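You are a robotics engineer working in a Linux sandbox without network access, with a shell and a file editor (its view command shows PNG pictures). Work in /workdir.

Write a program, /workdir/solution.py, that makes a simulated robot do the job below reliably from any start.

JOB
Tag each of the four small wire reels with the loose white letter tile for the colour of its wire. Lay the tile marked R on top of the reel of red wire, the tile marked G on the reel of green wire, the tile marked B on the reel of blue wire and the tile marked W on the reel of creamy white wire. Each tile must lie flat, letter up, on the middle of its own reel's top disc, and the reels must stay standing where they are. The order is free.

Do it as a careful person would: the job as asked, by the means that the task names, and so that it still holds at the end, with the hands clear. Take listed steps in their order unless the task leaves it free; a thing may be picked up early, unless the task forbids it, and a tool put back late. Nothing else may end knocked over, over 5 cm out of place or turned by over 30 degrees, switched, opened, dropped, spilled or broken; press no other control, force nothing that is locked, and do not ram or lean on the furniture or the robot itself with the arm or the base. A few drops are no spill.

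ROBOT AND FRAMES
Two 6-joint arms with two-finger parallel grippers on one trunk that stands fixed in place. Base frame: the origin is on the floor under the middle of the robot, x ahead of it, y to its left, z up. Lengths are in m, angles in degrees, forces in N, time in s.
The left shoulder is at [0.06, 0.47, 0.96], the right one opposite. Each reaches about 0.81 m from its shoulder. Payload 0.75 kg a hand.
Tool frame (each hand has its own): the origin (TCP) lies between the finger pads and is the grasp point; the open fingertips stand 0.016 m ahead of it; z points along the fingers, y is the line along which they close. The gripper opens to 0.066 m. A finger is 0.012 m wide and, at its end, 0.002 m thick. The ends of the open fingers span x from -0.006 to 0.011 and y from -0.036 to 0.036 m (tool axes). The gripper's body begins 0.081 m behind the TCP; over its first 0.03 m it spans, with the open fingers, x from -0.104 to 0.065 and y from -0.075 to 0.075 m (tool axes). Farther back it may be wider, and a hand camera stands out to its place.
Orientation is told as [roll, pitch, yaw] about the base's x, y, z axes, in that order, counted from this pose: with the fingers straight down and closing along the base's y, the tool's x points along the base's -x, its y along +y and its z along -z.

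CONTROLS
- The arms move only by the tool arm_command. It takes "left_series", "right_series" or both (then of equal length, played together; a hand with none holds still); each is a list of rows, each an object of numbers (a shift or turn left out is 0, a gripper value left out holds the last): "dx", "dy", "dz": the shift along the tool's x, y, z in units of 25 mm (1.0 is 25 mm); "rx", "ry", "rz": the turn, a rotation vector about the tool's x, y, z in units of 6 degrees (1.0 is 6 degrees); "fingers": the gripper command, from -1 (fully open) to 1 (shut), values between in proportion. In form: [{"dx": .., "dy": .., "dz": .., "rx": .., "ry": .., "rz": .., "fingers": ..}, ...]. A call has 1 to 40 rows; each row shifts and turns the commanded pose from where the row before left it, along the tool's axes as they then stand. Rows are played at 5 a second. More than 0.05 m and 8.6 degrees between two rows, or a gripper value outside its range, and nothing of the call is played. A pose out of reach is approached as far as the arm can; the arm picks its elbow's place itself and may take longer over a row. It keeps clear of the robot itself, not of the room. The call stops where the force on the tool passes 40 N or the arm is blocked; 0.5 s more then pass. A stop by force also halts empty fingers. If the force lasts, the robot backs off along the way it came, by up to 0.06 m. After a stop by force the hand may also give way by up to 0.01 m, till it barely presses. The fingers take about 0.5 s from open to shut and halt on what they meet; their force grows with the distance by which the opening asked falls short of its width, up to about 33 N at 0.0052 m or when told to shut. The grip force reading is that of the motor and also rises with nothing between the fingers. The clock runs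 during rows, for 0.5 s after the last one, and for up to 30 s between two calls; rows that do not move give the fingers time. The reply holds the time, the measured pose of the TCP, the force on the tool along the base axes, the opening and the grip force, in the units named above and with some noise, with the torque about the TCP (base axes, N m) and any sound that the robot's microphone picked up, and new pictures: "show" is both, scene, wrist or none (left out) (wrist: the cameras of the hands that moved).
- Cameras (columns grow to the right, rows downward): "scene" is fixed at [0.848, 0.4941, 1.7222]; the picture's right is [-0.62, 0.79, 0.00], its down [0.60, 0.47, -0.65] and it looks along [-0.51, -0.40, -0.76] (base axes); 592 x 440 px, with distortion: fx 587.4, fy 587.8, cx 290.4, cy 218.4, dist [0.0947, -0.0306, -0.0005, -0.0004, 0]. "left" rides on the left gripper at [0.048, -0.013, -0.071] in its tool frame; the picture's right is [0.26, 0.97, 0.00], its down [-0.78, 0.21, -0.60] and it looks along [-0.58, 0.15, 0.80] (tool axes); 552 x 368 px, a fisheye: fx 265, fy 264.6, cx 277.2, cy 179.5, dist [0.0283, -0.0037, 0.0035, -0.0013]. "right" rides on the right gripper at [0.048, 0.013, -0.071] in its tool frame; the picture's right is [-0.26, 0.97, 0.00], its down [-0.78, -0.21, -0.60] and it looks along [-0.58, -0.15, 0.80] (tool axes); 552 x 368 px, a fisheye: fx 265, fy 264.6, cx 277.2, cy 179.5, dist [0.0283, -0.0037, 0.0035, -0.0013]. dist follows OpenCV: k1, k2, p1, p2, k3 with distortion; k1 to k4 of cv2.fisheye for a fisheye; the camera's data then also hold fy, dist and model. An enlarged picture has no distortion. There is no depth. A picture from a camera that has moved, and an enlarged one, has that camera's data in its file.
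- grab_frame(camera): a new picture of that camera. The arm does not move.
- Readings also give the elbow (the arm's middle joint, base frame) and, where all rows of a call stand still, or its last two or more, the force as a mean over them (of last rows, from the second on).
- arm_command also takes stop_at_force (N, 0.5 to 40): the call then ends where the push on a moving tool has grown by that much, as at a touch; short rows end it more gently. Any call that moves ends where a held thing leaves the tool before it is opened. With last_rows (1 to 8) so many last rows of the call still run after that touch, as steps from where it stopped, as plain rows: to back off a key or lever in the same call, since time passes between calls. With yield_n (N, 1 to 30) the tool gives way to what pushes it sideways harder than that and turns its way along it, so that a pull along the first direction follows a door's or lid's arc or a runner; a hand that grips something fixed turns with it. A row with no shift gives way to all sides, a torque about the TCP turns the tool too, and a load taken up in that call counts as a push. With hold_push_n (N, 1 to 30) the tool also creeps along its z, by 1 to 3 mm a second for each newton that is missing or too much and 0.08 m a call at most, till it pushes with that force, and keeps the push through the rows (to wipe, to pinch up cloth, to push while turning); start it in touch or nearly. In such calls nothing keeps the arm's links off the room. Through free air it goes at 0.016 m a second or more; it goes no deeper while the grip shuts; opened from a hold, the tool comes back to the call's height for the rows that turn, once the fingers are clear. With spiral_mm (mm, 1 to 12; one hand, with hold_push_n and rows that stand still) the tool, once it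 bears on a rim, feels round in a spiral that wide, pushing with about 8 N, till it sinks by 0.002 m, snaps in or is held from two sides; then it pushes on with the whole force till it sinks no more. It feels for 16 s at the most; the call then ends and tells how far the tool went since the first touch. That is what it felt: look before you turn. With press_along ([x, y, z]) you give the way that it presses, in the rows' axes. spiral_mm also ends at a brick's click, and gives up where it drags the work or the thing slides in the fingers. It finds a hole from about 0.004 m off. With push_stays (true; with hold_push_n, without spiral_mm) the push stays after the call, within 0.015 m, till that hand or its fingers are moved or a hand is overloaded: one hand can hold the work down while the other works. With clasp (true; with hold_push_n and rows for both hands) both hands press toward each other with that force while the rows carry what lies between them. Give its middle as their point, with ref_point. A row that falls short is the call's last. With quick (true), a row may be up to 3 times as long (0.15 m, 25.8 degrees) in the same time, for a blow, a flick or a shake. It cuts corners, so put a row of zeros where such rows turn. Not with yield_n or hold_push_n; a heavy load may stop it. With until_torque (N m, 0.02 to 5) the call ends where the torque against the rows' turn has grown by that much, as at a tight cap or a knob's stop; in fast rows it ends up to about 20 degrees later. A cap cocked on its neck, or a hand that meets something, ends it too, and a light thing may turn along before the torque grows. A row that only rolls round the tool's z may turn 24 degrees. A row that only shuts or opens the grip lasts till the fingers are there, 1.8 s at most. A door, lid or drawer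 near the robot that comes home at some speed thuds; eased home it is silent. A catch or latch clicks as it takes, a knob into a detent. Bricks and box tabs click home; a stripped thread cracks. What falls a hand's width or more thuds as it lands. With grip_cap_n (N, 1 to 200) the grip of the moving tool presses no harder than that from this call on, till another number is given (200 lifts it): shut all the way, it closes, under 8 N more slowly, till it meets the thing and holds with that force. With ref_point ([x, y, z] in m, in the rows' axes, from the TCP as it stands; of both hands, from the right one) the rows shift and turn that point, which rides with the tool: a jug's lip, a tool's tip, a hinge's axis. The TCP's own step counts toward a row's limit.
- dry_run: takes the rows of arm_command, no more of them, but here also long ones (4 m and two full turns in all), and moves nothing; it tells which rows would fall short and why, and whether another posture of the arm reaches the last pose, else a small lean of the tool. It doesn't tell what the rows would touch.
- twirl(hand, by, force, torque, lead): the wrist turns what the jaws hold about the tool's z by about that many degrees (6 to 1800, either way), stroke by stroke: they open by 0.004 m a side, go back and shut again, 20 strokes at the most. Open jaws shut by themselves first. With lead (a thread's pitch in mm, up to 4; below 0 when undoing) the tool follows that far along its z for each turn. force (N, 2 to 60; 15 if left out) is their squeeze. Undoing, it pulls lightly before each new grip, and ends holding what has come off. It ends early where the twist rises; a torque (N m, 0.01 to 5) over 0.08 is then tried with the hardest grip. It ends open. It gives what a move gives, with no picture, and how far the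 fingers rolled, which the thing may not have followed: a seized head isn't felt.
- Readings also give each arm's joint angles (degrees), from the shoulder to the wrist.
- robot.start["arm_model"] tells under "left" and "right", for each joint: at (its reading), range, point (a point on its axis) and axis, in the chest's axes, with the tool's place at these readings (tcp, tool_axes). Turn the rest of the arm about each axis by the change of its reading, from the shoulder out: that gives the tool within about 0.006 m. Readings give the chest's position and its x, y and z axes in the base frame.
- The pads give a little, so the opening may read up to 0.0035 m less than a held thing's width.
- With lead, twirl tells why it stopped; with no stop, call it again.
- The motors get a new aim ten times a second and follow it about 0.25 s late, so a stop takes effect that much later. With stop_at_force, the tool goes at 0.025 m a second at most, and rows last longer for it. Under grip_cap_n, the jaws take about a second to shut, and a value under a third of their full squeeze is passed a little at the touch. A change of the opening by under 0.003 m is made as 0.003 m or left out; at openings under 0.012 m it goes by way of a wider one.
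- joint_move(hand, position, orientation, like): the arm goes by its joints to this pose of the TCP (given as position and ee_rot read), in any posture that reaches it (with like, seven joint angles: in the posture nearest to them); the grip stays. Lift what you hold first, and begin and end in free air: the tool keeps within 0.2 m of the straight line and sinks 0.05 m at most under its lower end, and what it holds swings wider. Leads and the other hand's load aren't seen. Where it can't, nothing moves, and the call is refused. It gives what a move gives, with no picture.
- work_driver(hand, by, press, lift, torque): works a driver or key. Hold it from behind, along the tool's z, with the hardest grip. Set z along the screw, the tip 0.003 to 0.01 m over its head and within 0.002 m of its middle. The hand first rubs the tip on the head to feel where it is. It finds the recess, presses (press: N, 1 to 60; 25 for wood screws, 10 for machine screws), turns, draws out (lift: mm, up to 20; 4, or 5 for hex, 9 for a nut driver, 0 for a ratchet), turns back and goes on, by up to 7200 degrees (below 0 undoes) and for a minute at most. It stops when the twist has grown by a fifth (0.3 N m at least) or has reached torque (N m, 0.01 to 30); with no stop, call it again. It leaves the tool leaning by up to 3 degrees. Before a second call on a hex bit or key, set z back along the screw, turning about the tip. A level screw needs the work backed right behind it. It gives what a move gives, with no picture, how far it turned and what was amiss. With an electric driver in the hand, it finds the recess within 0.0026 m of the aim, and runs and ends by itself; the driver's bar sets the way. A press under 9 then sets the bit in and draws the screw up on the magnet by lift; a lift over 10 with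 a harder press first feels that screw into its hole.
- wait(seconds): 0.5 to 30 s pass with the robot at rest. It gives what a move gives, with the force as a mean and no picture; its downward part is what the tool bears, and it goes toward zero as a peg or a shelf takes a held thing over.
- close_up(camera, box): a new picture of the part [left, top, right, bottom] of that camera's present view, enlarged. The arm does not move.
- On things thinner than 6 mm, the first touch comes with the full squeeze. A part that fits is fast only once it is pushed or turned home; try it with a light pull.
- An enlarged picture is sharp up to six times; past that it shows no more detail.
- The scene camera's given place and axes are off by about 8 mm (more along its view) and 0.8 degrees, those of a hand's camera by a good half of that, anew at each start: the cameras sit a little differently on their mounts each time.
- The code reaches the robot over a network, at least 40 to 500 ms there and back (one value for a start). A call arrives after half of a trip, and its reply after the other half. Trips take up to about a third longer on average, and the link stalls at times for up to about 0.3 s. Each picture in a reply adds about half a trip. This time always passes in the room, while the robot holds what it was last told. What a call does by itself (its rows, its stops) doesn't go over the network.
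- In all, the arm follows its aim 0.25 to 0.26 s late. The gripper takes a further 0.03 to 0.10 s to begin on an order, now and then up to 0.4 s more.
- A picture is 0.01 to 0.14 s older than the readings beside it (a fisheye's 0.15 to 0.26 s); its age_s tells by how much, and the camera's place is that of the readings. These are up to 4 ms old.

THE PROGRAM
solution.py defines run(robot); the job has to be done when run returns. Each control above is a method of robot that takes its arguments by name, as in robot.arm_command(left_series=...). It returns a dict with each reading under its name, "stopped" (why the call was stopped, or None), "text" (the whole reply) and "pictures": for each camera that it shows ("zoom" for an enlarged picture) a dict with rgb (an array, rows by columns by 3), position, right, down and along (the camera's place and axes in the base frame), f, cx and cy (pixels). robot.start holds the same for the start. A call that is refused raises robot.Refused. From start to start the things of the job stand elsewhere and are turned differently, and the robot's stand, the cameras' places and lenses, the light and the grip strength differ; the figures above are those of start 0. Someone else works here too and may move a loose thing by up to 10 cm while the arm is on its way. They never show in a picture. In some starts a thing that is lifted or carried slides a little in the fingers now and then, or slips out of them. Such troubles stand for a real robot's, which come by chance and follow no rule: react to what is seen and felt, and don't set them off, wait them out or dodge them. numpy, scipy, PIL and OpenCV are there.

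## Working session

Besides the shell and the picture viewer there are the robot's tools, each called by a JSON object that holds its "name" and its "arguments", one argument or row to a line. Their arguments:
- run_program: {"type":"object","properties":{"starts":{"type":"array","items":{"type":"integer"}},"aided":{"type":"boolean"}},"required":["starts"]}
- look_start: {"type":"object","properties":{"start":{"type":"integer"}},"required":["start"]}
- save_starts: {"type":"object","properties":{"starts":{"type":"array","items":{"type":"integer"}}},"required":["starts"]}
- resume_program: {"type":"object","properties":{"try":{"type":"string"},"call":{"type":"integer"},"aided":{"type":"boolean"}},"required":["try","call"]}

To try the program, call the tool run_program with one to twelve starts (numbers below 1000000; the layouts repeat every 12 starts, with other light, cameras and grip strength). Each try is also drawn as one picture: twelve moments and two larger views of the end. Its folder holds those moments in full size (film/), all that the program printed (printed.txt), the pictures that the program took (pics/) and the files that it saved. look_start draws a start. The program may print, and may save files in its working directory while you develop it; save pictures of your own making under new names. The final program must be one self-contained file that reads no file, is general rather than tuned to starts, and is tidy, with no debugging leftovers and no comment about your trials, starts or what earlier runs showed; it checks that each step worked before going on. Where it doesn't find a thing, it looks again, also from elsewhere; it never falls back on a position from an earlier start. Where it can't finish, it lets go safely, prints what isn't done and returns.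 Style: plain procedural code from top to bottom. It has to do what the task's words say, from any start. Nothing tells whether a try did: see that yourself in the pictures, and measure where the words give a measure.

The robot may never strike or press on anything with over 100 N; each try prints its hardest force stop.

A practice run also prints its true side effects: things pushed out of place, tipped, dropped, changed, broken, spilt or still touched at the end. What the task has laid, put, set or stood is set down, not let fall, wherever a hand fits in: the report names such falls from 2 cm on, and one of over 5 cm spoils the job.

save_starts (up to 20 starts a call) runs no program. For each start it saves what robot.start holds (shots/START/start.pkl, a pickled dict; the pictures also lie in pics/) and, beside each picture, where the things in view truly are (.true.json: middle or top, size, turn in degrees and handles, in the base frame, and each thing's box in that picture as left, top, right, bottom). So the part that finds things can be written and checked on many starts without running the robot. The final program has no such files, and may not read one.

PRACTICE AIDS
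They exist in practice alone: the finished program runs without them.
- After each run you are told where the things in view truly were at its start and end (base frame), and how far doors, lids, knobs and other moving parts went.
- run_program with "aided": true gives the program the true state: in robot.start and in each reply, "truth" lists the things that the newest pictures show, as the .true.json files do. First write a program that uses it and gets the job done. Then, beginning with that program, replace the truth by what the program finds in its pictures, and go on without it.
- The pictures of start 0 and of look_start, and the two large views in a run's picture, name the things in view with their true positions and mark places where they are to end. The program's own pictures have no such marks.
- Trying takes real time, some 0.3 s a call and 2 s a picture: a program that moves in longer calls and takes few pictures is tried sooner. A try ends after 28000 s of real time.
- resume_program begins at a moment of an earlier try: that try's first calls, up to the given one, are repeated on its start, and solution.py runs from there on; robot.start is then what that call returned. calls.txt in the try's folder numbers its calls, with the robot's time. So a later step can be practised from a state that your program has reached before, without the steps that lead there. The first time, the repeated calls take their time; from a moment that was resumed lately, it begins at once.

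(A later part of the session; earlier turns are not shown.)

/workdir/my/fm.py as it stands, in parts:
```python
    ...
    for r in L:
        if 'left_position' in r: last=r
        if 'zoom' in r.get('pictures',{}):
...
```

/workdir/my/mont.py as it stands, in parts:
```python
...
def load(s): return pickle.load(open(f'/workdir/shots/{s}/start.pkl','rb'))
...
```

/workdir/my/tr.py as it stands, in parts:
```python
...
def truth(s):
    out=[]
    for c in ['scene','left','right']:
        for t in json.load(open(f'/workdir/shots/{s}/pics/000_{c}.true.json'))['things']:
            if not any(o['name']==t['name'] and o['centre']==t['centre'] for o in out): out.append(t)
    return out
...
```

View /workdir/my/v.png

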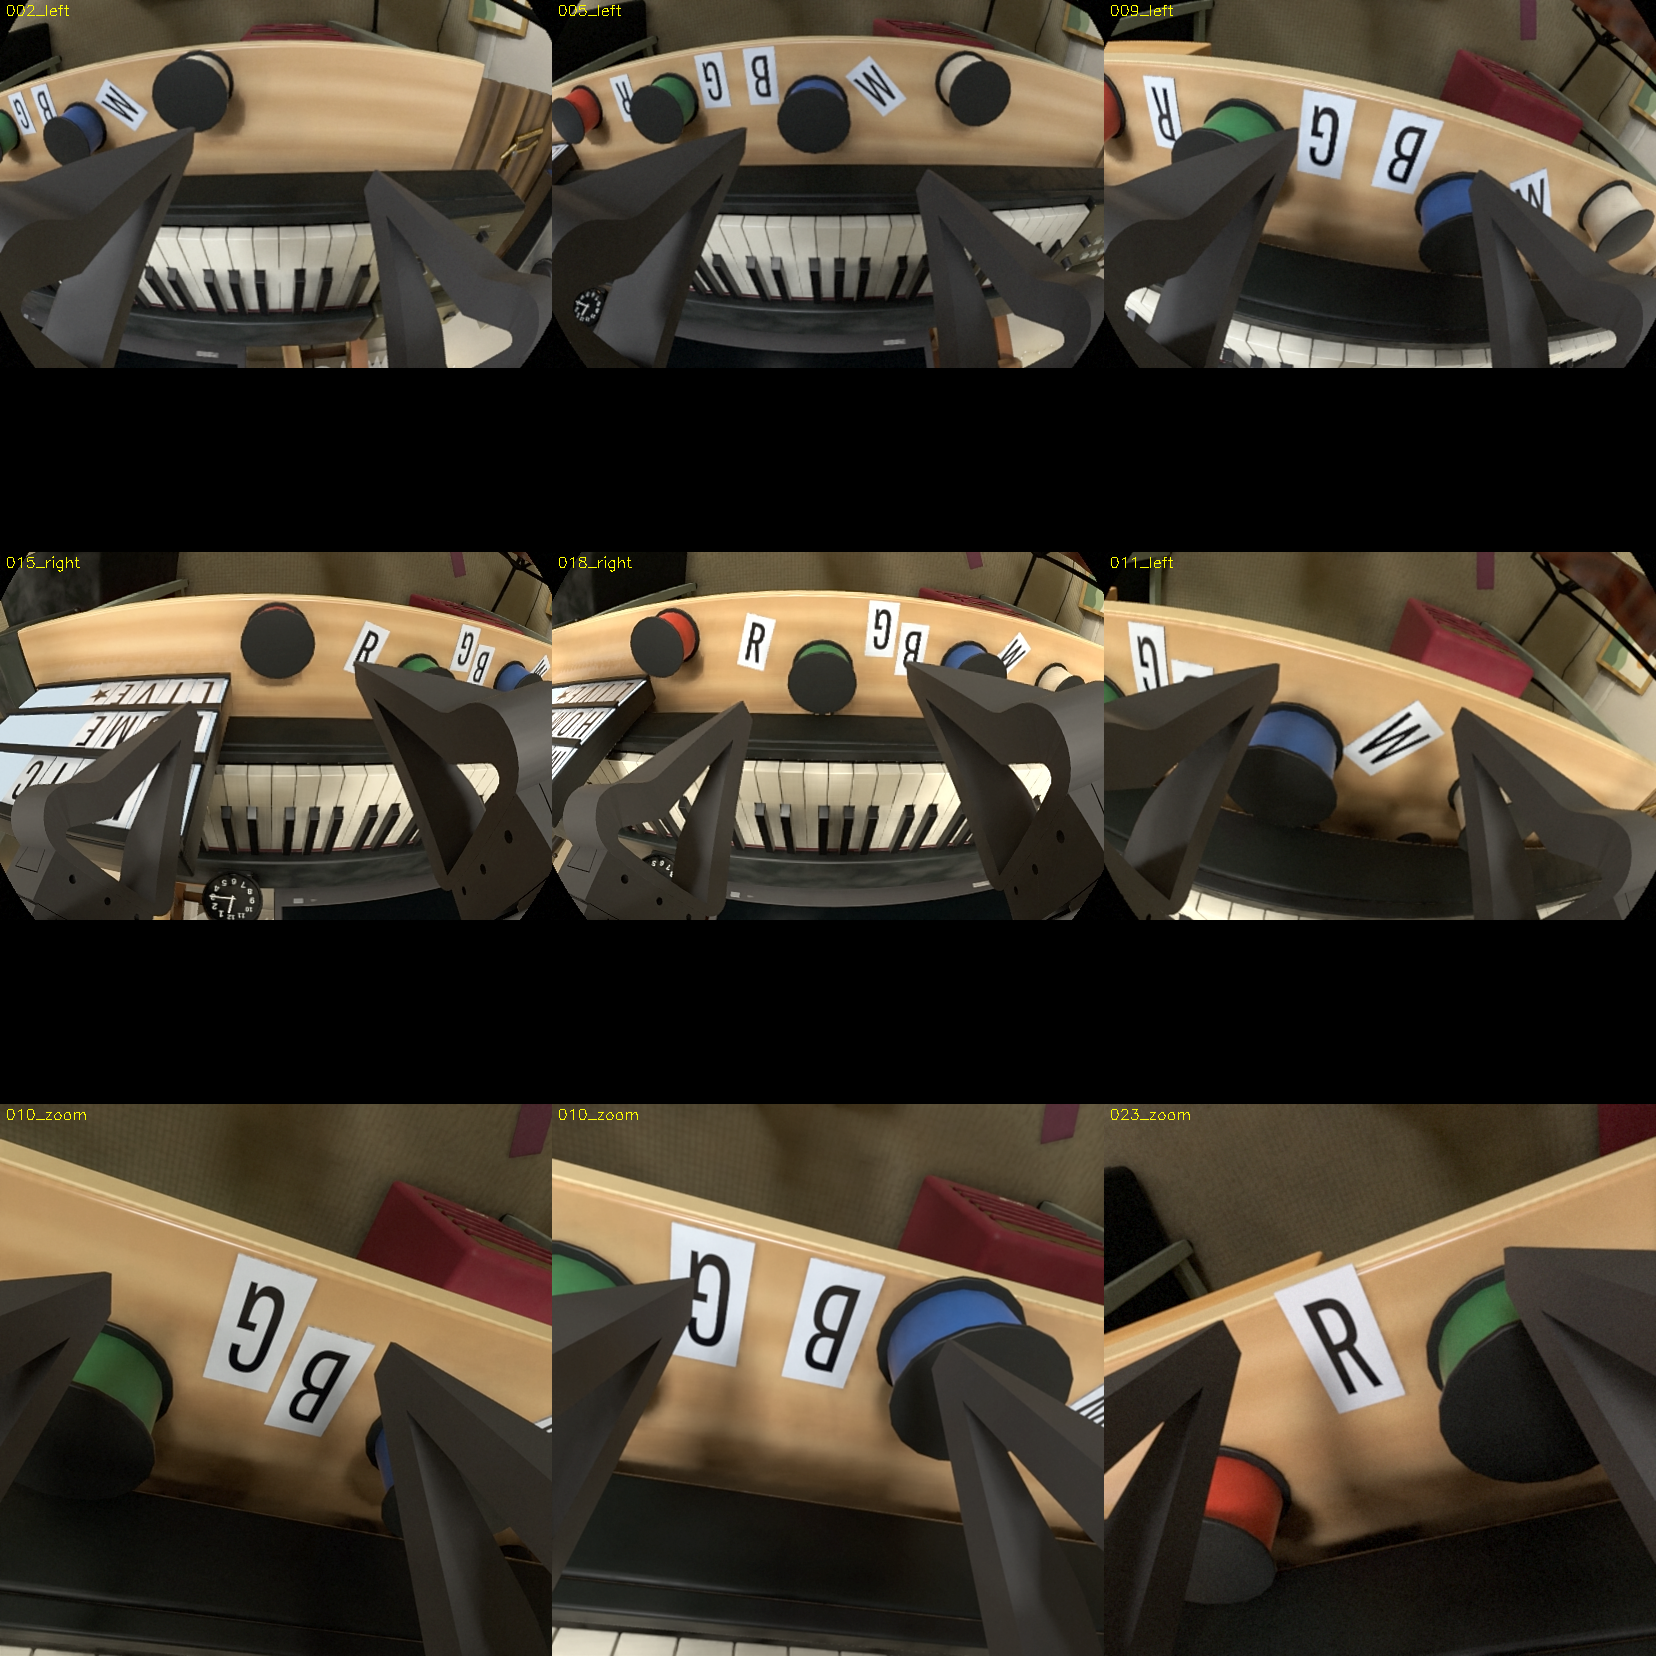

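```bash
cd /workdir; mkdir -p src; cat > src/a_base.py <<'E'
"""Lay each letter tile on the reel that holds wire of its colour.

The hand cameras measure everything. Tiles and reels have known shapes, so fitting their
outlines tells both where they are and how the hand truly stands above the board. A tile is
pinched across its width with both fingertips on the board, carried low and set on its reel.
Lengths are in metres and angles in radians, unless a name says otherwise.
"""
import itertools

import cv2
import numpy as np
from scipy.ndimage import map_coordinates
from scipy.optimize import linear_sum_assignment
from scipy.spatial.transform import Rotation

DEG = np.pi / 180
UP = np.array([0.0, 0.0, 1.0])
FINGERS_DOWN = np.diag([-1.0, 1.0, -1.0])

# The things.
BOARD_Z = 0.72
TILE_LENGTH, TILE_WIDTH, TILE_THICK = 0.0622, 0.032, 0.0012
REEL_RADIUS, REEL_HEIGHT, DISC_THICK, WIRE_RADIUS = 0.0345, 0.043, 0.003, 0.030
TOP_Z = BOARD_Z + REEL_HEIGHT

# The gripper. A hand's pose is that of the point midway between its fingertips' ends.
TIP_AHEAD, FULL_OPENING = 0.016, 0.066
TIP_HALF_WIDTH, TIP_THICK = 0.005, 0.0016
FLARE_NEAR, FLARE_FAR, FLARE_OUT, FLARE_IN = 0.198, 0.360, 0.439, 0.0985


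# ------------------------------------------------------------------ geometry

def turn_by(vector):
    return Rotation.from_rotvec(vector).as_matrix()


def turn_between(first, second):
    """The rotation vector, in the outer frame, that turns first into second."""
    return Rotation.from_matrix(second @ first.T).as_rotvec()


def heading(vector):
    return np.arctan2(vector[1], vector[0])


def wrapped(angle, period=2 * np.pi):
    return (angle + period / 2) % period - period / 2


def unit(vectors):
    return vectors / (np.linalg.norm(vectors, axis=-1, keepdims=True) + 1e-12)


def pose(position, axes=np.eye(3)):
    matrix = np.eye(4)
    matrix[:3, :3], matrix[:3, 3] = axes, position
    return matrix


def flat_pose(x, y, z, yaw=0.0):
    return pose([x, y, z], turn_by(UP * yaw))


def inverse(frame):
    return pose(-frame[:3, 3] @ frame[:3, :3], frame[:3, :3].T)


def outward(frame, points):
    """Points given in a frame, in the outer frame."""
    return points @ frame[:3, :3].T + frame[:3, 3]


def inward(frame, points):
    """Points of the outer frame, in the given frame."""
    return (points - frame[:3, 3]) @ frame[:3, :3]


def nudged(frame, step):
    """A pose shifted by step[:3] and turned about its own origin by step[3:]."""
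    return pose(frame[:3, 3] + step[:3], turn_by(step[3:]) @ frame[:3, :3])


def step_between(first, second):
    return np.r_[second[:3, 3] - first[:3, 3], turn_between(first[:3, :3], second[:3, :3])]


def raised(frame, height):
    return pose(frame[:3, 3] + UP * height, frame[:3, :3])


def distance(first, second):
    """The level distance between two poses."""
    return np.linalg.norm(first[:2, 3] - second[:2, 3])

E
cat > src/b_vision.py <<'E'

# ------------------------------------------------------------------ pictures

def view_of(picture):
    """A picture with its lens, and the camera's pose as the motors read it."""
    axes = np.column_stack([picture["right"], picture["down"], picture["along"]])
    rgb = cv2.GaussianBlur(picture["rgb"].astype(np.float32), (0, 0), 0.6)
    return {"rgb": rgb, "blue": rgb[:, :, 2].copy(), "bright": rgb.max(axis=2),
            "focal": np.array([picture["f"], picture.get("fy", picture["f"])]),
            "centre": np.array([picture["cx"], picture["cy"]]), "dist": picture.get("dist"),
            "pose": pose(picture["position"], Rotation.from_matrix(axes).as_matrix()),
            "hidden": np.zeros(rgb.shape[:2], np.uint8)}


def project(view, points):
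    local = inward(view["pose"], points)
    if view["dist"] is None:
        scale = 1 / np.maximum(local[..., 2], 1e-3)
    else:
        off_axis = np.hypot(local[..., 0], local[..., 1]) + 1e-12
        angle = np.minimum(np.arctan2(off_axis, local[..., 2]), 1.6)
        scale = angle * np.polyval([*view["dist"][3::-1], 1], angle ** 2) / off_axis
    return local[..., :2] * scale[..., None] * view["focal"] + view["centre"]


def sample(image, pixels):
    return map_coordinates(image, [pixels[..., 1], pixels[..., 0]], order=1, mode="nearest")


def in_sight(view, pixels):
    """Which pixels lie in the picture, inside the lens's circle and clear of the hand."""
    rows, columns = view["hidden"].shape
    u, v = pixels[..., 0], pixels[..., 1]
    seen = (u > 3) & (v > 3) & (u < columns - 4) & (v < rows - 4)
    if view["dist"] is not None:
        seen &= np.linalg.norm((pixels - view["centre"]) / view["focal"], axis=-1) < 1.05
    return seen & (view["hidden"][np.clip(v, 0, rows - 1).astype(int),
                                  np.clip(u, 0, columns - 1).astype(int)] == 0)


def hide(view, points, margin=3):
    """Marks what lies behind a convex body, given by points on it, as hidden."""
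    ahead = points[inward(view["pose"], points)[:, 2] > 0.004]
    if len(ahead) > 2:
        hull = cv2.convexHull(np.clip(project(view, ahead), -5000, 5000).astype(np.int32))
        cv2.fillConvexPoly(view["hidden"], hull, 1)
        cv2.polylines(view["hidden"], [hull], True, 1, 2 * margin)


def finger_section(height, opening, side):
    """The four corners of a finger's cross-section at this height above its end."""
    near = TIP_HALF_WIDTH + FLARE_NEAR * height + np.clip(height - 0.047, 0, 0.01)
    far = -TIP_HALF_WIDTH - FLARE_FAR * min(height, 0.07)
    inner = opening / 2 + FLARE_IN * min(height, 0.07)
    outer = opening / 2 + TIP_THICK + FLARE_OUT * min(height, 0.058)
    return np.array([[x, side * y, -height] for x in (near, far) for y in (inner, outer)])


def hide_fingers(view, hand_pose, opening):
    heights = [0, 0.015, 0.03, 0.047, 0.057, 0.07, 0.089]
    for side in (-1, 1):
        for low, high in zip(heights, heights[1:]):
            slab = np.vstack([finger_section(h, opening, side) for h in (low, high)])
            between = ((slab[:, None] + slab[None]) / 2).reshape(-1, 3)
            hide(view, outward(hand_pose, between))


def behind_reels(view, points, reels):
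    """Which points one of the reels hides from the camera."""
    eye = view["pose"][:3, 3]
    hidden = np.zeros(len(points), bool)
    levels = [(DISC_THICK, REEL_RADIUS), (REEL_HEIGHT - DISC_THICK, REEL_RADIUS),
              (REEL_HEIGHT, REEL_RADIUS)] + [(h, WIRE_RADIUS) for h in (0.012, 0.021, 0.03)]
    for height, radius in levels:
        share = (BOARD_Z + height - points[:, 2]) / (eye[2] - points[:, 2])
        passing = points[:, :2] + share[:, None] * (eye - points)[:, :2]
        for reel in reels:
            hidden |= (share > 1e-4) & (np.linalg.norm(passing - reel["pose"][:2, 3], axis=1) < radius)
    return hidden


def from_above(view, z, xs, ys):
    """The picture laid onto the level z, rows along x and columns along y, and where it is valid."""
    grid = np.stack(np.broadcast_arrays(xs[:, None], ys[None], z), axis=-1)
    pixels = project(view, grid).astype(np.float32)
    return cv2.remap(view["rgb"], pixels, None, cv2.INTER_LINEAR), in_sight(view, pixels)


# ------------------------------------------------------------------ fitting outlines

def plate_outline(eye, rim, normals, low, high):
    """A flat plate's outline: its lower edge where the side faces the eye, else its upper edge."""
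    facing = np.sum((eye[:2] - rim) * normals, axis=1) > 0
    normals = np.c_[normals, np.zeros(len(rim))]
    return np.c_[rim, np.where(facing, low, high)], np.cross(UP, normals), normals


def tile_outline(eye):
    rim, normals = [], []
    for side in (-1, 1):
        rim += [(x, side * TILE_WIDTH / 2) for x in np.linspace(-0.029, 0.029, 30)]
        rim += [(side * TILE_LENGTH / 2, y) for y in np.linspace(-0.014, 0.014, 18)]
        normals += [(0, side)] * 30 + [(side, 0)] * 18
    return plate_outline(eye, np.array(rim), np.array(normals), 0, TILE_THICK)


def reel_outline(eye):
    angles = np.linspace(0, 2 * np.pi, 72, endpoint=False)
    normals = np.c_[np.cos(angles), np.sin(angles)]
    discs = [plate_outline(eye, REEL_RADIUS * normals, normals, top - DISC_THICK, top)
             for top in (DISC_THICK, REEL_HEIGHT)]
    return tuple(np.vstack(parts) for parts in zip(*discs))


def fingers_outline(eye, opening):
    """The straight edges that bound the fingers' ends as the hand's camera sees them."""
    points, tangents, normals = [], [], []
    for side in (-1, 1):
        near_in, near_out, far_in, _ = finger_section(0, opening, side)
        up_near_in, up_near_out, up_far_in, _ = finger_section(0.028, opening, side)
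        edges = [(near_out, up_near_out, 16, (0, side, 0)), (near_in, near_out, 3, (0, 0, 1))]
        if side * eye[1] < opening / 2 - eye[2] * FLARE_IN:
            edges += [(near_in, far_in, 8, (0, -side, 0)), (far_in, up_far_in, 12, (0, -side, 0))]
        else:
            edges += [(near_in, up_near_in, 12, (0, -side, 0))]
        for start, end, count, normal in edges:
            points += list(np.linspace(start, end, count + 2)[1:-1])
            tangents += [unit(end - start)] * count
            normals += [normal] * count
    return np.array(points), np.array(tangents), np.array(normals, float)


def outline(view, thing, reels):
    """The visible outline: points in the thing's frame, their pixels and outward pixel normals."""
    eye = inward(thing["pose"], view["pose"][:3, 3])
    if thing["kind"] == "fingers":
        local, tangents, normals = fingers_outline(eye, thing["opening"])
    else:
        local, tangents, normals = (tile_outline if thing["kind"] == "tile" else reel_outline)(eye)
    pixels, ahead, beside = (project(view, outward(thing["pose"], local + shift))
                             for shift in (0, 1e-4 * tangents, 1e-4 * normals))
    across = unit((ahead - pixels)[:, ::-1] * [1, -1])
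    across *= np.sign(np.sum(across * (beside - pixels), axis=1))[:, None]
    seen = in_sight(view, pixels)
    seen &= ~behind_reels(view, outward(thing["pose"], local + 0.0015 * normals), reels)
    return local[seen], pixels[seen], across[seen]


def find_edges(view, kind, pixels, across, reach):
    """How far along each normal the edge lies, in pixels, and whether it is a clear one."""
    offsets = np.arange(-np.ceil(reach) - 3, np.ceil(reach) + 3.1, 0.5)
    line = pixels[:, None] + offsets[None, :, None] * across[:, None]
    values = sample(view["blue" if kind == "tile" else "bright"], line)
    rise = (values[:, 4:] - values[:, :-4]) * (-1 if kind == "tile" else 1)
    contrast = rise / (values[:, 4:] + values[:, :-4] + 30)
    offsets = offsets[2:-2]
    best = np.argmax(rise * np.exp(-0.5 * (offsets / reach) ** 2) * (abs(offsets) <= reach), axis=1)
    near = rise * (abs(offsets - offsets[best][:, None]) <= 2)
    weights = np.clip(near - 0.5 * near.max(axis=1, keepdims=True), 0, None)
    found = weights @ offsets / (weights.sum(axis=1) + 1e-9)
    return found, contrast[np.arange(len(best)), best] > 0.06


def fit_outlines(view, camera_slack, things, reaches):
    """Moves the camera and the things, each within its slack, till the outlines match the picture.

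    A slack holds the likely error of a pose along and about x, y and z. Each thing gets "edges",
    the number of outline points that match, and "match", their share of the visible ones.
    """
    bodies = [view] + things
    starts = [body["pose"] for body in bodies]
    slack = np.maximum(np.concatenate([camera_slack] + [thing["slack"] for thing in things]), 1e-6)
    reels = [thing for thing in things if thing["kind"] == "reel"]
    for reach in reaches:
        eye = view["pose"][:3, 3]
        slopes, misses, weights = [], [], []
        for number, thing in enumerate(things, 1):
            local, pixels, across = outline(view, thing, reels)
            thing["edges"], thing["match"] = 0, 0.0
            if len(local) < 4:
                continue
            points = outward(thing["pose"], local)
            per_metre = view["focal"][0] / np.linalg.norm(points.mean(axis=0) - eye)
            search = max(reach * per_metre, 1.5)
            miss, clear = find_edges(view, thing["kind"], pixels, across, search)
            noise = 0.25 + (0.0003 if thing["kind"] == "reel" else 0.00005) * per_metre
            thing["edges"] = int(np.sum(clear & (abs(miss) < 3 * noise)))
            thing["match"] = thing["edges"] / len(local)
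            pull = np.column_stack([np.sum((project(view, points + 1e-5 * axis) - pixels) * across, axis=1)
                                    for axis in np.eye(3)]) / 1e-5
            slope = np.zeros((len(points), len(slack)))
            slope[:, :6] = -np.c_[pull, np.cross(points - eye, pull)]
            slope[:, 6 * number:6 * number + 6] = np.c_[pull, np.cross(points - thing["pose"][:3, 3], pull)]
            slopes.append(slope[clear])
            misses.append(miss[clear])
            weights.append(np.tile([noise, max(noise, search / 5)], (clear.sum(), 1)))
        if not slopes:
            return
        slope, miss, (noise, spread) = np.vstack(slopes) * slack, np.concatenate(misses), np.vstack(weights).T
        gone = np.concatenate([step_between(start, body["pose"]) for start, body in zip(starts, bodies)]) / slack
        step = np.zeros(len(slack))
        for widening in (6, 3, 2, 2):
            trust = 1 / (1 + ((miss - slope @ step) / (widening * spread)) ** 2) ** 2 / (3 * spread ** 2)
            step = np.linalg.solve(slope.T @ (slope * trust[:, None]) + np.eye(len(slack)),
                                   slope.T @ (trust * miss) - gone)
        for body, own in zip(bodies, (step * slack).reshape(-1, 6)):
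            body["pose"] = nudged(body["pose"], own)

E
cat > my/lib.py <<'E'
import pickle,glob,time,sys,json
for f in sorted(glob.glob('/workdir/src/[a-y]_*.py')): exec(compile(open(f).read(),f,'exec'))
np.set_printoptions(precision=4,suppress=True,linewidth=200)
def draw(view,things,g=0.7):
    im=(255*(view['rgb'][:,:,::-1]/255)**g).astype('u1').copy()
    im[view['hidden']>0]=im[view['hidden']>0]*[1,0.7,1]
    reels=[t for t in things if t['kind']=='reel']
    for t in things:
        l,px,ac=outline(view,t,reels)
        if not len(px): continue
        m,c=find_edges(view,t['kind'],px,ac,2)
        for p,mm,cc in zip(px,m,c): cv2.circle(im,tuple(np.round(p*16).astype(int)),12,(0,255,0) if cc and abs(mm)<1 else (0,0,255),-1,16,4)
        cv2.putText(im,'%s %.2f'%(t.get('name',''),t.get('match',0)),tuple(px.mean(0).astype(int)),0,0.4,(0,255,255),1)
    return im
def mont(ims,n,out='/workdir/my/v.png'):
    H=max(i.shape[0] for i in ims); W=max(i.shape[1] for i in ims)
    ims=[cv2.copyMakeBorder(i,0,H-i.shape[0],0,W-i.shape[1],0) for i in ims]
    while len(ims)%n: ims.append(np.zeros_like(ims[0]))
    cv2.imwrite(out,np.vstack([np.hstack(ims[i:i+n]) for i in range(0,len(ims),n)]))
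def read_hand(r,h):
    R=Rotation.from_euler('xyz',r[h+'_ee_rot'],degrees=True).as_matrix()@FINGERS_DOWN
    return pose(np.array(r[h+'_position'])+R[:,2]*TIP_AHEAD,R)
def truth_things(s):
    out=[]
    for c in ['scene','left','right']:
        for t in json.load(open(f'/workdir/shots/{s}/pics/000_{c}.true.json'))['things']:
            if t['centre'][2]<0.75 and ('tile' in t['name'] or 'reel' in t['name']) and not any(o['centre']==t['centre'] for o in out): out.append(t)
    out.sort(key=lambda t:t['centre'][1])
    T=[dict(kind='tile',pose=flat_pose(*t['centre'][:2],BOARD_Z,(t['yaw']+90)*DEG)) for t in out if 'tile' in t['name']]
    Q=[dict(kind='reel',pose=flat_pose(*t['centre'][:2],BOARD_Z)) for t in out if 'reel' in t['name']]
    for L in (T,Q):
        for t,n in zip(L,'RGBW'): t['name']=n
    return T+Q
E
cat > my/t1.py <<'E'
exec(open('/workdir/my/lib.py').read())
# truth-seeded fits: coarse search over camera rotation, then outlines
def coarse(view,things):
    best=(-1e9,None); base=view['pose']; reels=[t for t in things if t['kind']=='reel']
    O=[(t,)+outline(view,t,reels) for t in things]
    P=np.vstack([outward(t['pose'],l) for t,l,p,a in O]); A=np.vstack([a*(-1 if t['kind']=='tile' else 1) for t,l,p,a in O]); K=np.concatenate([[t['kind']=='tile']*len(l) for t,l,p,a in O]).astype(bool)
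    s=view['focal'][0]/265
    b=cv2.GaussianBlur(view['blue'],(0,0),2*s); r=cv2.GaussianBlur(view['bright'],(0,0),2*s)
    rng=np.random.default_rng(0); cur=np.zeros(6); sig=np.array([.008,.008,.008,.04,.04,.04])
    for it in range(3000):
        st=cur+rng.normal(size=6)*sig*(1 if it<1200 else 0.3 if it<2200 else 0.1) if it>=1200 else rng.normal(size=6)*sig
        view['pose']=nudged(base,st); px=project(view,P); ok=in_sight(view,px)
        sc=(np.where(K,sample(b,px+2*s*A)-sample(b,px-2*s*A),0.6*(sample(r,px+2*s*A)-sample(r,px-2*s*A)))*ok).sum()
        if sc>best[0]: best=(sc,st); cur=st
    view['pose']=nudged(base,best[1])
OUT=[];ims=[]
for s in (0,4,9,10):
    L=pickle.load(open(f'/workdir/runs/006_start{s}/log.pkl','rb'))
    for r in L:
        if 'left_position' in r: last=r
        for c,p in r.get('pictures',{}).items():
            h=r['hand']; v=view_of(p); hp=read_hand(last,h); rd=v['pose']; things=truth_things(s)
            hide_fingers(v,hp,0.066)
            if c=='zoom': v['pose']=prev
            else: coarse(v,things)
            for t in things: t['slack']=np.array([.0004,.0004,0,0,0,.008])
            fit_outlines(v,np.array([.02,.02,.02,.1,.1,.1]),things,[.006,.004,.003,.002,.001,.001])
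            prev=v['pose']; d=step_between(rd,v['pose'])
            print(s,h,c,r['tag'],(d[:3]*1000).round(1),(d[3:]/DEG).round(2),[round(t['match'],1) for t in things])
            OUT.append((s,h,c,r['tag'],p,v['pose'],things,hp)); ims.append(draw(v,things))
pickle.dump(OUT,open('/workdir/my/fits.pkl','wb'))
mont([ims[i] for i in (2,5,10,6,21,38)],3)
E
time python3 my/t1.py
```

```text
0 left left s [-6.4 -3.6 -9.7] [ 1.41 -1.71 -0.7 ] [0.0, 1.0, 1.0, 1.0, 0.0, 1.0, 1.0, 1.0]
0 left left s [ -5.9  -4.3 -10.3] [ 0.76 -1.7  -0.59] [0.9, 1.0, 1.0, 1.0, 0.0, 1.0, 1.0, 0.9]
0 left left s [ -6.6  -5.6 -10.4] [ 0.35 -1.9  -0.43] [1.0, 1.0, 1.0, 1.0, 1.0, 1.0, 1.0, 1.0]
0 left left s [ -7.7  -6.7 -11. ] [ 0.15 -2.01 -0.12] [1.0, 1.0, 1.0, 1.0, 1.0, 1.0, 1.0, 1.0]
0 left zoom f [ -8.2  -6.4 -11.3] [ 0.01 -2.09 -0.11] [1.0, 1.0, 1.0, 1.0, 0.0, 1.0, 1.0, 0.0]
0 left left m [ -7.   -7.4 -10.9] [-0.04 -1.93 -0.69] [1.0, 1.0, 1.0, 1.0, 1.0, 1.0, 0.9, 1.0]
0 left zoom m [ -7.5  -7.8 -12. ] [ 0.05 -2.14 -0.59] [0.0, 1.0, 1.0, 1.0, 0.0, 0.6, 0.9, 0.0]
0 left left m [ -6.7  -6.3 -11.2] [ 0.31 -1.76 -1.04] [0.0, 1.0, 1.0, 1.0, 0.0, 0.0, 0.8, 0.9]
0 left zoom m [ -6.7  -5.8 -10.3] [ 0.13 -1.5  -1.08] [0.0, 0.0, 0.0, 1.0, 0.0, 0.0, 0.8, 1.0]
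0 right right s [-0.3 -7.6 14.2] [ 1.03  4.81 -1.82] [1.0, 1.0, 1.0, 1.0, 0.9, 1.0, 0.9, 1.0]
0 right right s [ 0.1 -9.2 14.8] [ 0.5   4.83 -1.37] [1.0, 1.0, 1.0, 1.0, 1.0, 0.9, 1.0, 0.9]
0 right right s [  1.7 -11.1  15.8] [ 0.    4.9  -0.51] [1.0, 1.0, 1.0, 1.0, 1.0, 0.9, 1.0, 1.0]
0 right zoom f [  1.9 -12.1  16. ] [ 0.14  4.99 -0.48] [1.0, 1.0, 1.0, 1.0, 1.0, 1.0, 1.0, 0.0]
0 right right m [ 2.4 -6.8 13.3] [ 0.36  4.49 -2.46] [1.0, 1.0, 1.0, 0.0, 1.0, 1.0, 1.0, 0.0]
0 right zoom m [ 2.2 -5.7 13.5] [ 0.1   4.44 -2.67] [1.0, 1.0, 0.0, 0.0, 0.9, 1.0, 0.0, 0.0]
4 left left s [-2.1  0.   4.3] [ 1.14  0.38 -0.03] [0.0, 1.0, 0.6, 1.0, 0.0, 1.0, 1.0, 1.0]
4 left left s [-1.3  0.8  2.4] [ 0.95  0.26 -0.08] [1.0, 1.0, 1.0, 1.0, 0.0, 1.0, 1.0, 1.0]
4 left left s [-1.4  0.9  1.6] [ 0.97  0.11 -0.13] [1.0, 1.0, 1.0, 1.0, 1.0, 1.0, 0.8, 1.0]
4 left left s [-2.7  0.4  0.4] [ 1.03 -0.24 -0.1 ] [1.0, 1.0, 1.0, 1.0, 1.0, 0.9, 1.0, 1.0]
4 left zoom f [-2.3  1.   0.5] [ 0.86 -0.11 -0.11] [1.0, 1.0, 1.0, 1.0, 1.0, 0.9, 1.0, 0.0]
4 left left m [-2.3  0.5  0.3] [ 0.92 -0.17 -0.11] [1.0, 1.0, 1.0, 1.0, 1.0, 1.0, 1.0, 1.0]
4 left zoom m [-2.4  0.6  0.3] [ 0.72 -0.1  -0.14] [0.0, 1.0, 1.0, 1.0, 0.0, 1.0, 1.0, 0.0]
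4 left left m [-2.1 -0.2  0.9] [ 1.08  0.14 -0.08] [0.0, 1.0, 0.9, 1.0, 0.0, 0.0, 1.0, 0.9]
4 left zoom m [-2.4 -0.3  1. ] [ 1.03  0.09 -0.11] [0.0, 0.0, 0.0, 1.0, 0.0, 0.0, 1.0, 0.9]
4 right right s [-7.5  1.5  7.3] [ 2.52 -0.02 -0.3 ] [1.0, 1.0, 1.0, 1.0, 1.0, 0.9, 1.0, 1.0]
4 right right s [-7.8  1.3  8.2] [ 2.67  0.37 -0.05] [1.0, 1.0, 1.0, 1.0, 0.9, 1.0, 1.0, 1.0]
4 right right s [-8.5  1.3  9. ] [2.69 0.53 0.27] [1.0, 1.0, 1.0, 0.9, 0.9, 1.0, 0.9, 0.9]
4 right zoom f [-6.8  0.8  9.4] [2.73 0.9  0.31] [1.0, 1.0, 1.0, 0.8, 0.9, 1.0, 0.9, 0.0]
4 right right m [-7.2  1.7  7.4] [ 2.82 -0.03 -0.4 ] [1.0, 1.0, 1.0, 0.0, 0.7, 1.0, 1.0, 0.0]
4 right zoom m [-7.4  1.7  7.6] [ 2.83  0.01 -0.42] [1.0, 0.9, 0.0, 0.0, 0.7, 1.0, 0.0, 0.0]
9 left left s [-1.1  0.3 -7. ] [ 1.84 -1.19  3.6 ] [0.0, 1.0, 1.0, 1.0, 0.0, 1.0, 0.9, 1.0]
9 left left s [ 0.1 -0.4 -7.8] [ 1.41 -1.24  3.73] [1.0, 1.0, 1.0, 1.0, 0.0, 0.9, 0.9, 1.0]
9 left left s [-0.1 -1.5 -8.2] [ 1.19 -1.43  3.94] [1.0, 1.0, 1.0, 1.0, 0.9, 0.9, 1.0, 1.0]
9 left left s [-1.8 -1.5 -9. ] [ 0.91 -1.87  4.38] [0.9, 1.0, 1.0, 1.0, 1.0, 0.9, 1.0, 1.0]
9 left zoom f [-2.1 -2.  -9.5] [ 0.9  -1.89  4.4 ] [1.0, 1.0, 1.0, 1.0, 0.0, 0.9, 1.0, 0.0]
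9 left left m [-1.8 -0.5 -9.6] [ 0.64 -1.73  3.57] [0.9, 1.0, 1.0, 1.0, 0.9, 0.7, 0.8, 0.0]
9 left zoom m [-2.  -1.1 -9.8] [ 0.68 -1.79  3.58] [0.0, 1.0, 1.0, 0.0, 0.0, 0.7, 0.9, 0.0]
9 left left m [-1.6  1.4 -9.5] [ 0.53 -1.64  2.95] [0.0, 1.0, 0.9, 1.0, 0.0, 0.0, 0.8, 0.7]
9 left zoom m [-2.  -0.7 -9.3] [ 0.97 -1.57  3.05] [0.0, 0.0, 0.0, 1.0, 0.0, 0.0, 0.8, 0.7]
9 right right s [-2.7  0.2  4.3] [-0.12 -0.12  1.47] [0.9, 1.0, 0.8, 0.9, 0.9, 0.8, 1.0, 0.0]
9 right right s [-2.   0.8  3.7] [-0.19  0.12  1.6 ] [1.0, 1.0, 0.9, 1.0, 1.0, 0.9, 0.9, 1.0]
9 right right s [-1.5  2.2  3.7] [-0.34  0.05  1.76] [1.0, 1.0, 1.0, 1.0, 1.0, 0.9, 0.8, 0.9]
9 right zoom f [-1.8  0.8  3.5] [-0.15  0.04  1.79] [1.0, 1.0, 0.9, 0.0, 1.0, 1.0, 0.8, 0.0]
9 right right m [-1.8  1.3  2.6] [-0.33 -0.11  1.35] [1.0, 0.8, 1.0, 0.0, 0.8, 0.9, 0.0, 0.0]
9 right zoom m [-2.1  1.1  2.7] [-0.32 -0.06  1.34] [1.0, 0.0, 0.0, 0.0, 0.8, 0.8, 0.0, 0.0]
10 left left s [-6.3  3.9  5.7] [ 1.57 -1.7  -2.37] [0.0, 1.0, 1.0, 0.9, 0.0, 0.0, 1.0, 1.0]
10 left left s [-7.8  3.4  4.5] [ 0.97 -2.11 -2.19] [0.9, 1.0, 1.0, 1.0, 0.0, 1.0, 1.0, 1.0]
10 left left s [-8.9  2.3  4.4] [ 0.63 -2.34 -2.02] [1.0, 1.0, 1.0, 1.0, 1.0, 1.0, 1.0, 1.0]
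10 left left s [-9.6  1.   3.9] [ 0.47 -2.42 -1.67] [1.0, 1.0, 1.0, 1.0, 0.9, 0.9, 1.0, 1.0]
10 left zoom f [-10.3   1.1   3.5] [ 0.36 -2.52 -1.6 ] [0.9, 1.0, 1.0, 1.0, 0.0, 1.0, 1.0, 0.0]
10 left left m [-11.    0.4   4. ] [ 0.24 -2.25 -2.36] [1.0, 1.0, 1.0, 0.9, 0.0, 1.0, 0.9, 0.9]
10 left zoom m [-11.5   0.6   3.2] [ 0.03 -2.43 -2.38] [0.0, 1.0, 1.0, 1.0, 0.0, 1.0, 0.9, 0.0]
10 left left m [ 0.8 -7.6  4.9] [ 1.12 -0.36  0.09] [0.0, 0.6, 0.5, 0.8, 0.0, 0.0, 0.2, 1.0]
10 left zoom m [-10.5   0.2   4.1] [ 0.5  -1.99 -2.88] [0.0, 0.0, 0.0, 1.0, 0.0, 0.0, 0.9, 0.9]
10 right right s [ 7.6  3.7 -2.4] [ 1.88  1.84 -5.69] [1.0, 1.0, 1.0, 0.9, 0.9, 0.8, 0.7, 0.0]
10 right right s [ 9.2  2.  -2.1] [ 1.92  2.16 -5.13] [1.0, 0.9, 1.0, 0.4, 0.8, 0.9, 0.6, 0.9]
10 right right s [ 9.2  0.9 -1.6] [ 1.72  2.21 -4.47] [1.0, 1.0, 1.0, 0.4, 0.7, 0.9, 0.8, 0.9]
10 right zoom f [10.2  2.1 -1.3] [ 1.53  2.43 -4.46] [1.0, 1.0, 1.0, 0.0, 0.9, 1.0, 0.8, 0.0]
10 right right m [11.7  0.3 -1.4] [ 1.6   1.73 -5.99] [1.0, 0.7, 0.8, 0.0, 0.6, 0.8, 1.0, 0.0]
10 right zoom m [11.2 -0.3 -1.3] [ 1.77  1.8  -6.07] [1.0, 0.0, 0.0, 0.0, 0.7, 0.8, 0.0, 0.0]
real	0m42.249s
user	0m47.436s
sys	0m0.444s
```

View /workdir/my/v.png

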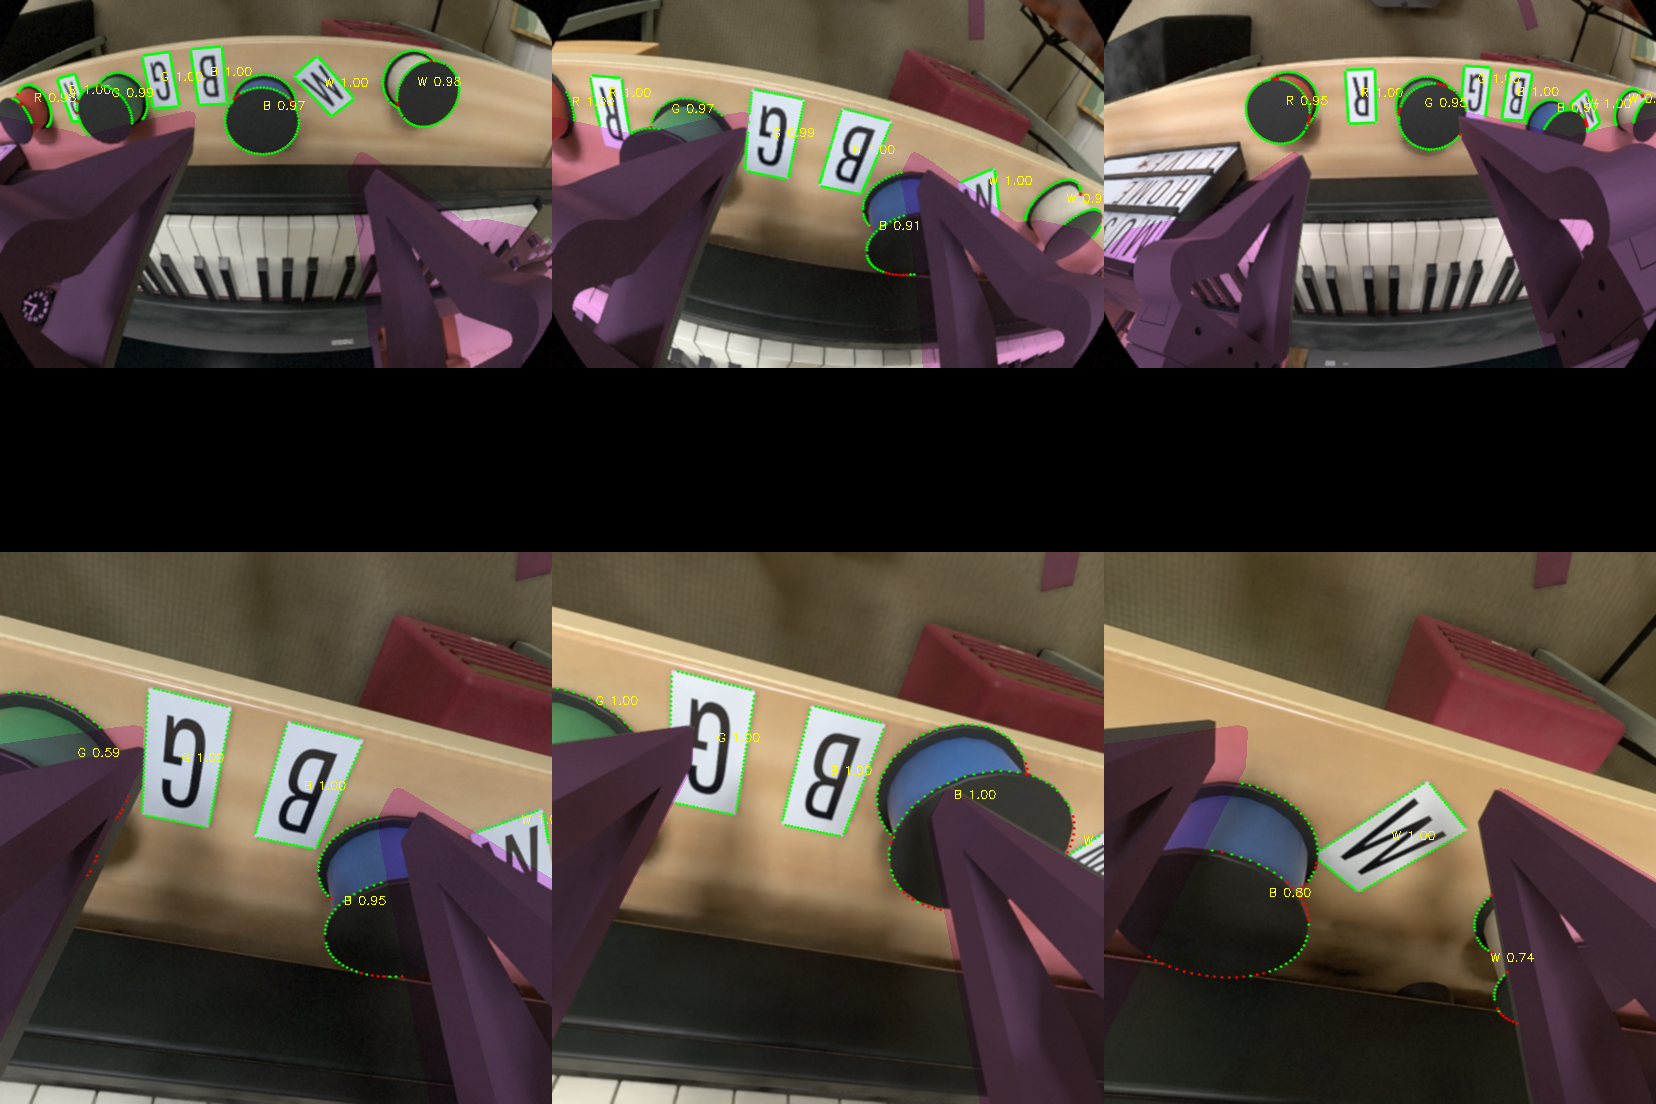

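```bash
cd /workdir; cat > my/t2.py <<'E'
exec(open('/workdir/my/lib.py').read())
F=pickle.load(open('/workdir/my/fits.pkl','rb'))
import copy
from collections import defaultdict
def fingers_fit(v,hp):
    # returns the hand pose in the view's world
    pass
V=[]
for s,h,c,tag,p,ps,things,hp in F:
    if s==10 and c=='left' and tag=='m': continue
    v=view_of(p); hide_fingers(v,hp,0.066); v['hidden']=cv2.dilate(v['hidden'],np.ones((25,25),'u1')); v['pose']=ps; V.append((s,c,v,things))
for it in range(5):
    G=defaultdict(list)
    for s,c,v,things in V:
        T=truth_things(s)
        for t in T: t['slack']=np.array([.0003,.0003,0,0,0,.008])
        fit_outlines(v,np.array([.02,.02,.02,.1,.1,.1]),T,[.002,.001,.001,.001])
        reels=[t for t in T if t['kind']=='reel']
        for t in T:
            l,px,ac=outline(v,t,reels)
            if len(l)<20: continue
            m,cl=find_edges(v,t['kind'],px,ac,2.5); P=outward(t['pose'],l)
            if t['kind']=='tile': long=abs(abs(l[:,1])-TILE_WIDTH/2)<1e-6; n=np.where(long[:,None],np.sign(l)*[0,1,0],np.sign(l)*[1,0,0])
            else: n=unit(l*[1,1,0])
            g=((project(v,outward(t['pose'],l+1e-4*n))-px)*ac).sum(1)/0.1
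            for i in np.where(cl&(g>0.6))[0]:
                key=(c=='zoom',t['kind'],('long' if long[i] else 'short') if t['kind']=='tile' else l[i,2]>0.02, (l[i,2]==0) if l[i,2]<0.02 else l[i,2]<REEL_HEIGHT-1e-5)
                G[key].append(m[i]/g[i])
    M={k:np.mean(np.clip(x,-.6,.6)) for k,x in G.items()}
    if it in(0,4):
        for k in sorted(G,key=str): print(k,len(G[k]),round(M[k],3),round(np.std(G[k]),3))
    TILE_WIDTH+=(M[True,'tile','long',True]+M[True,'tile','long',False])/1000
    TILE_LENGTH+=(M[True,'tile','short',True]+M[True,'tile','short',False])/1000
    REEL_RADIUS+=(M[True,'reel',False,True]+M[True,'reel',True,False])/2000
    print(TILE_WIDTH,TILE_LENGTH,REEL_RADIUS)
# letters
A=defaultdict(list)
for s,c,v,things in V:
    if c!='zoom': continue
    reels=[t for t in things if t['kind']=='reel']
    for t in things:
        if t['kind']=='tile' and t['match']>0.9:
            x,y=np.meshgrid((np.arange(124)-61.5)*-0.0005,(np.arange(64)-31.5)*-0.0005,indexing='ij')
            P=outward(t['pose'],np.stack([x,y,x*0+TILE_THICK],-1)); px=project(v,P)
            if in_sight(v,px).all() and not behind_reels(v,P.reshape(-1,3),reels).any() and np.ptp(px[...,1])>70:
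                g=sample(v['blue'],px); A[t['name']].append(g/np.percentile(g,80))
ims=[];LT={}
for n in 'RGBW':
    LT[n]=np.median(A[n],0); print(n,len(A[n])); ims.append(cv2.resize(np.clip(LT[n]*230,0,255).astype('u1'),None,fx=4,fy=4))
cv2.imwrite('/workdir/my/v.png',np.hstack(ims)); pickle.dump(LT,open('/workdir/my/letters.pkl','wb'))
E
time python3 my/t2.py
```

```text
(False, 'reel', np.False_, np.False_) 707 0.119 0.575
(False, 'reel', np.False_, np.True_) 2370 -0.141 0.217
(False, 'reel', np.True_, np.False_) 1882 -0.297 0.589
(False, 'reel', np.True_, np.True_) 2071 -0.024 0.988
(False, 'tile', 'long', np.False_) 2615 0.004 0.214
(False, 'tile', 'long', np.True_) 2520 -0.052 0.251
(False, 'tile', 'short', np.False_) 1347 0.012 0.491
(False, 'tile', 'short', np.True_) 2032 0.011 0.146
(True, 'reel', np.False_, np.False_) 267 0.088 0.385
(True, 'reel', np.False_, np.True_) 823 -0.072 0.19
(True, 'reel', np.True_, np.False_) 627 -0.195 0.354
(True, 'reel', np.True_, np.True_) 670 -0.051 0.495
(True, 'tile', 'long', np.False_) 1272 -0.001 0.112
(True, 'tile', 'long', np.True_) 1224 -0.032 0.105
(True, 'tile', 'short', np.False_) 732 -0.01 0.072
(True, 'tile', 'short', np.True_) 758 -0.007 0.116
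0.03196667771639241 0.06218274206148014 0.034366153422201395
0.031950514425833285 0.06215473759065519 0.03430006488851478
0.031940217969403294 0.06212717956540258 0.034266710241737
0.03193287448814483 0.06210421093558528 0.03424878541824089
(False, 'reel', np.False_, np.False_) 711 0.239 0.551
(False, 'reel', np.False_, np.True_) 2371 -0.042 0.21
(False, 'reel', np.True_, np.False_) 1887 -0.163 0.566
(False, 'reel', np.True_, np.True_) 2076 0.031 0.974
(False, 'tile', 'long', np.False_) 2615 0.021 0.212
(False, 'tile', 'long', np.True_) 2523 -0.022 0.24
(False, 'tile', 'short', np.False_) 1351 0.027 0.49
(False, 'tile', 'short', np.True_) 2033 0.006 0.143
(True, 'reel', np.False_, np.False_) 268 0.194 0.375
(True, 'reel', np.False_, np.True_) 824 0.011 0.184
(True, 'reel', np.True_, np.False_) 627 -0.033 0.33
(True, 'reel', np.True_, np.True_) 672 0.008 0.499
(True, 'tile', 'long', np.False_) 1272 0.009 0.119
(True, 'tile', 'long', np.True_) 1225 -0.015 0.1
(True, 'tile', 'short', np.False_) 733 -0.009 0.072
(True, 'tile', 'short', np.True_) 758 -0.009 0.115
0.03192748440786663 0.06208586644113416 0.034237634853445637
R 6
G 9
B 9
W 2
real	0m19.973s
user	0m33.582s
sys	0m0.487s
```

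View /workdir/my/v.png

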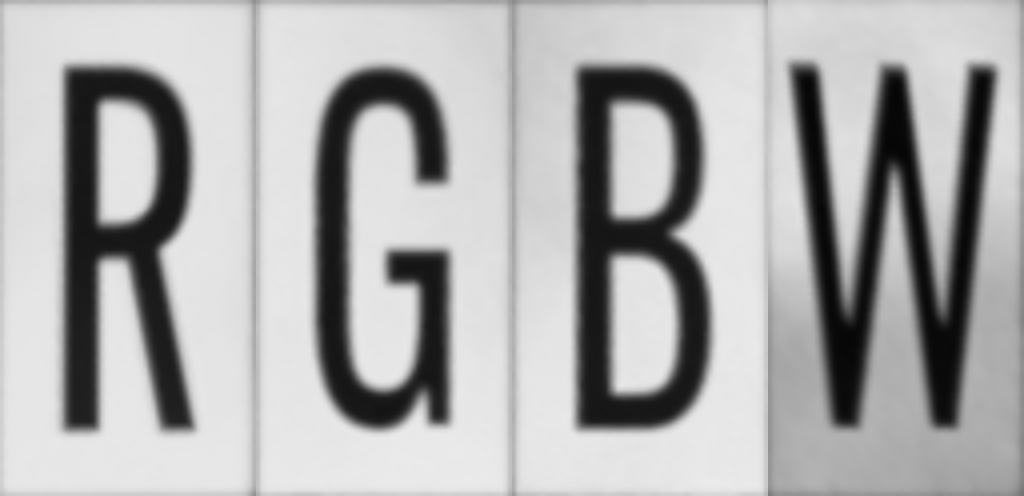

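```bash
cd /workdir; sed -i 's/= 0.0622, 0.032, 0.0012/= 0.062, 0.0319, 0.0012/; s/= 0.0345, 0.043, 0.003, 0.030/= 0.0343, 0.043, 0.003, 0.030/' src/a_base.py; cat > my/t3.py <<'E'
exec(open('/workdir/my/lib.py').read())
F=pickle.load(open('/workdir/my/fits.pkl','rb'))
def V(i):
    s,h,c,tag,p,ps,things,hp=F[i]; v=view_of(p); v['pose']=ps; print(i,s,h,c,tag,ps[:3,3]); return v
ims=[]
def grid(im,xs,ys,txt):
    im=(255*(im[:,:,::-1]/255)**0.5).astype('u1').copy()
    for i,x in enumerate(xs):
        if round(x*2000)%40==0: cv2.line(im,(0,i),(40,i),(0,255,255)); cv2.putText(im,'%.2f'%x,(40,i+4),0,0.35,(0,255,255)); im[i,::8]=(0,0,255)
    for j,y in enumerate(ys):
        if round(y*2000)%100==0: cv2.putText(im,'%.2f'%y,(j,12),0,0.35,(0,255,255)); im[::8,j]=(0,0,255)
    cv2.putText(im,txt,(100,30),0,0.5,(255,255,0)); return im
xs=np.arange(0.30,0.58,0.0005)
for i,z,y0 in((2,0.826,0.12),(7,0.826,0.18),(2,0.72,0.12),(9,0.72,-0.25),(11,0.72,-0.25),(10,0.938,-0.25)):
    ys=np.arange(y0-0.13,y0+0.13,0.0005); im,ok=from_above(V(i),z,xs,ys); ims.append(grid(im,xs,ys,f'{i} z={z}'))
mont(ims,3)
E
python3 my/t3.py
```

```text
2 0 left left s [0.297  0.1365 0.9848]
7 0 left left m [0.2783 0.1825 0.8526]
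2 0 left left s [0.297  0.1365 0.9848]
9 0 right right s [ 0.3035 -0.1897  1.0087]
11 0 right right s [ 0.3089 -0.01    1.011 ]
10 0 right right s [ 0.3062 -0.0997  1.0106]
```

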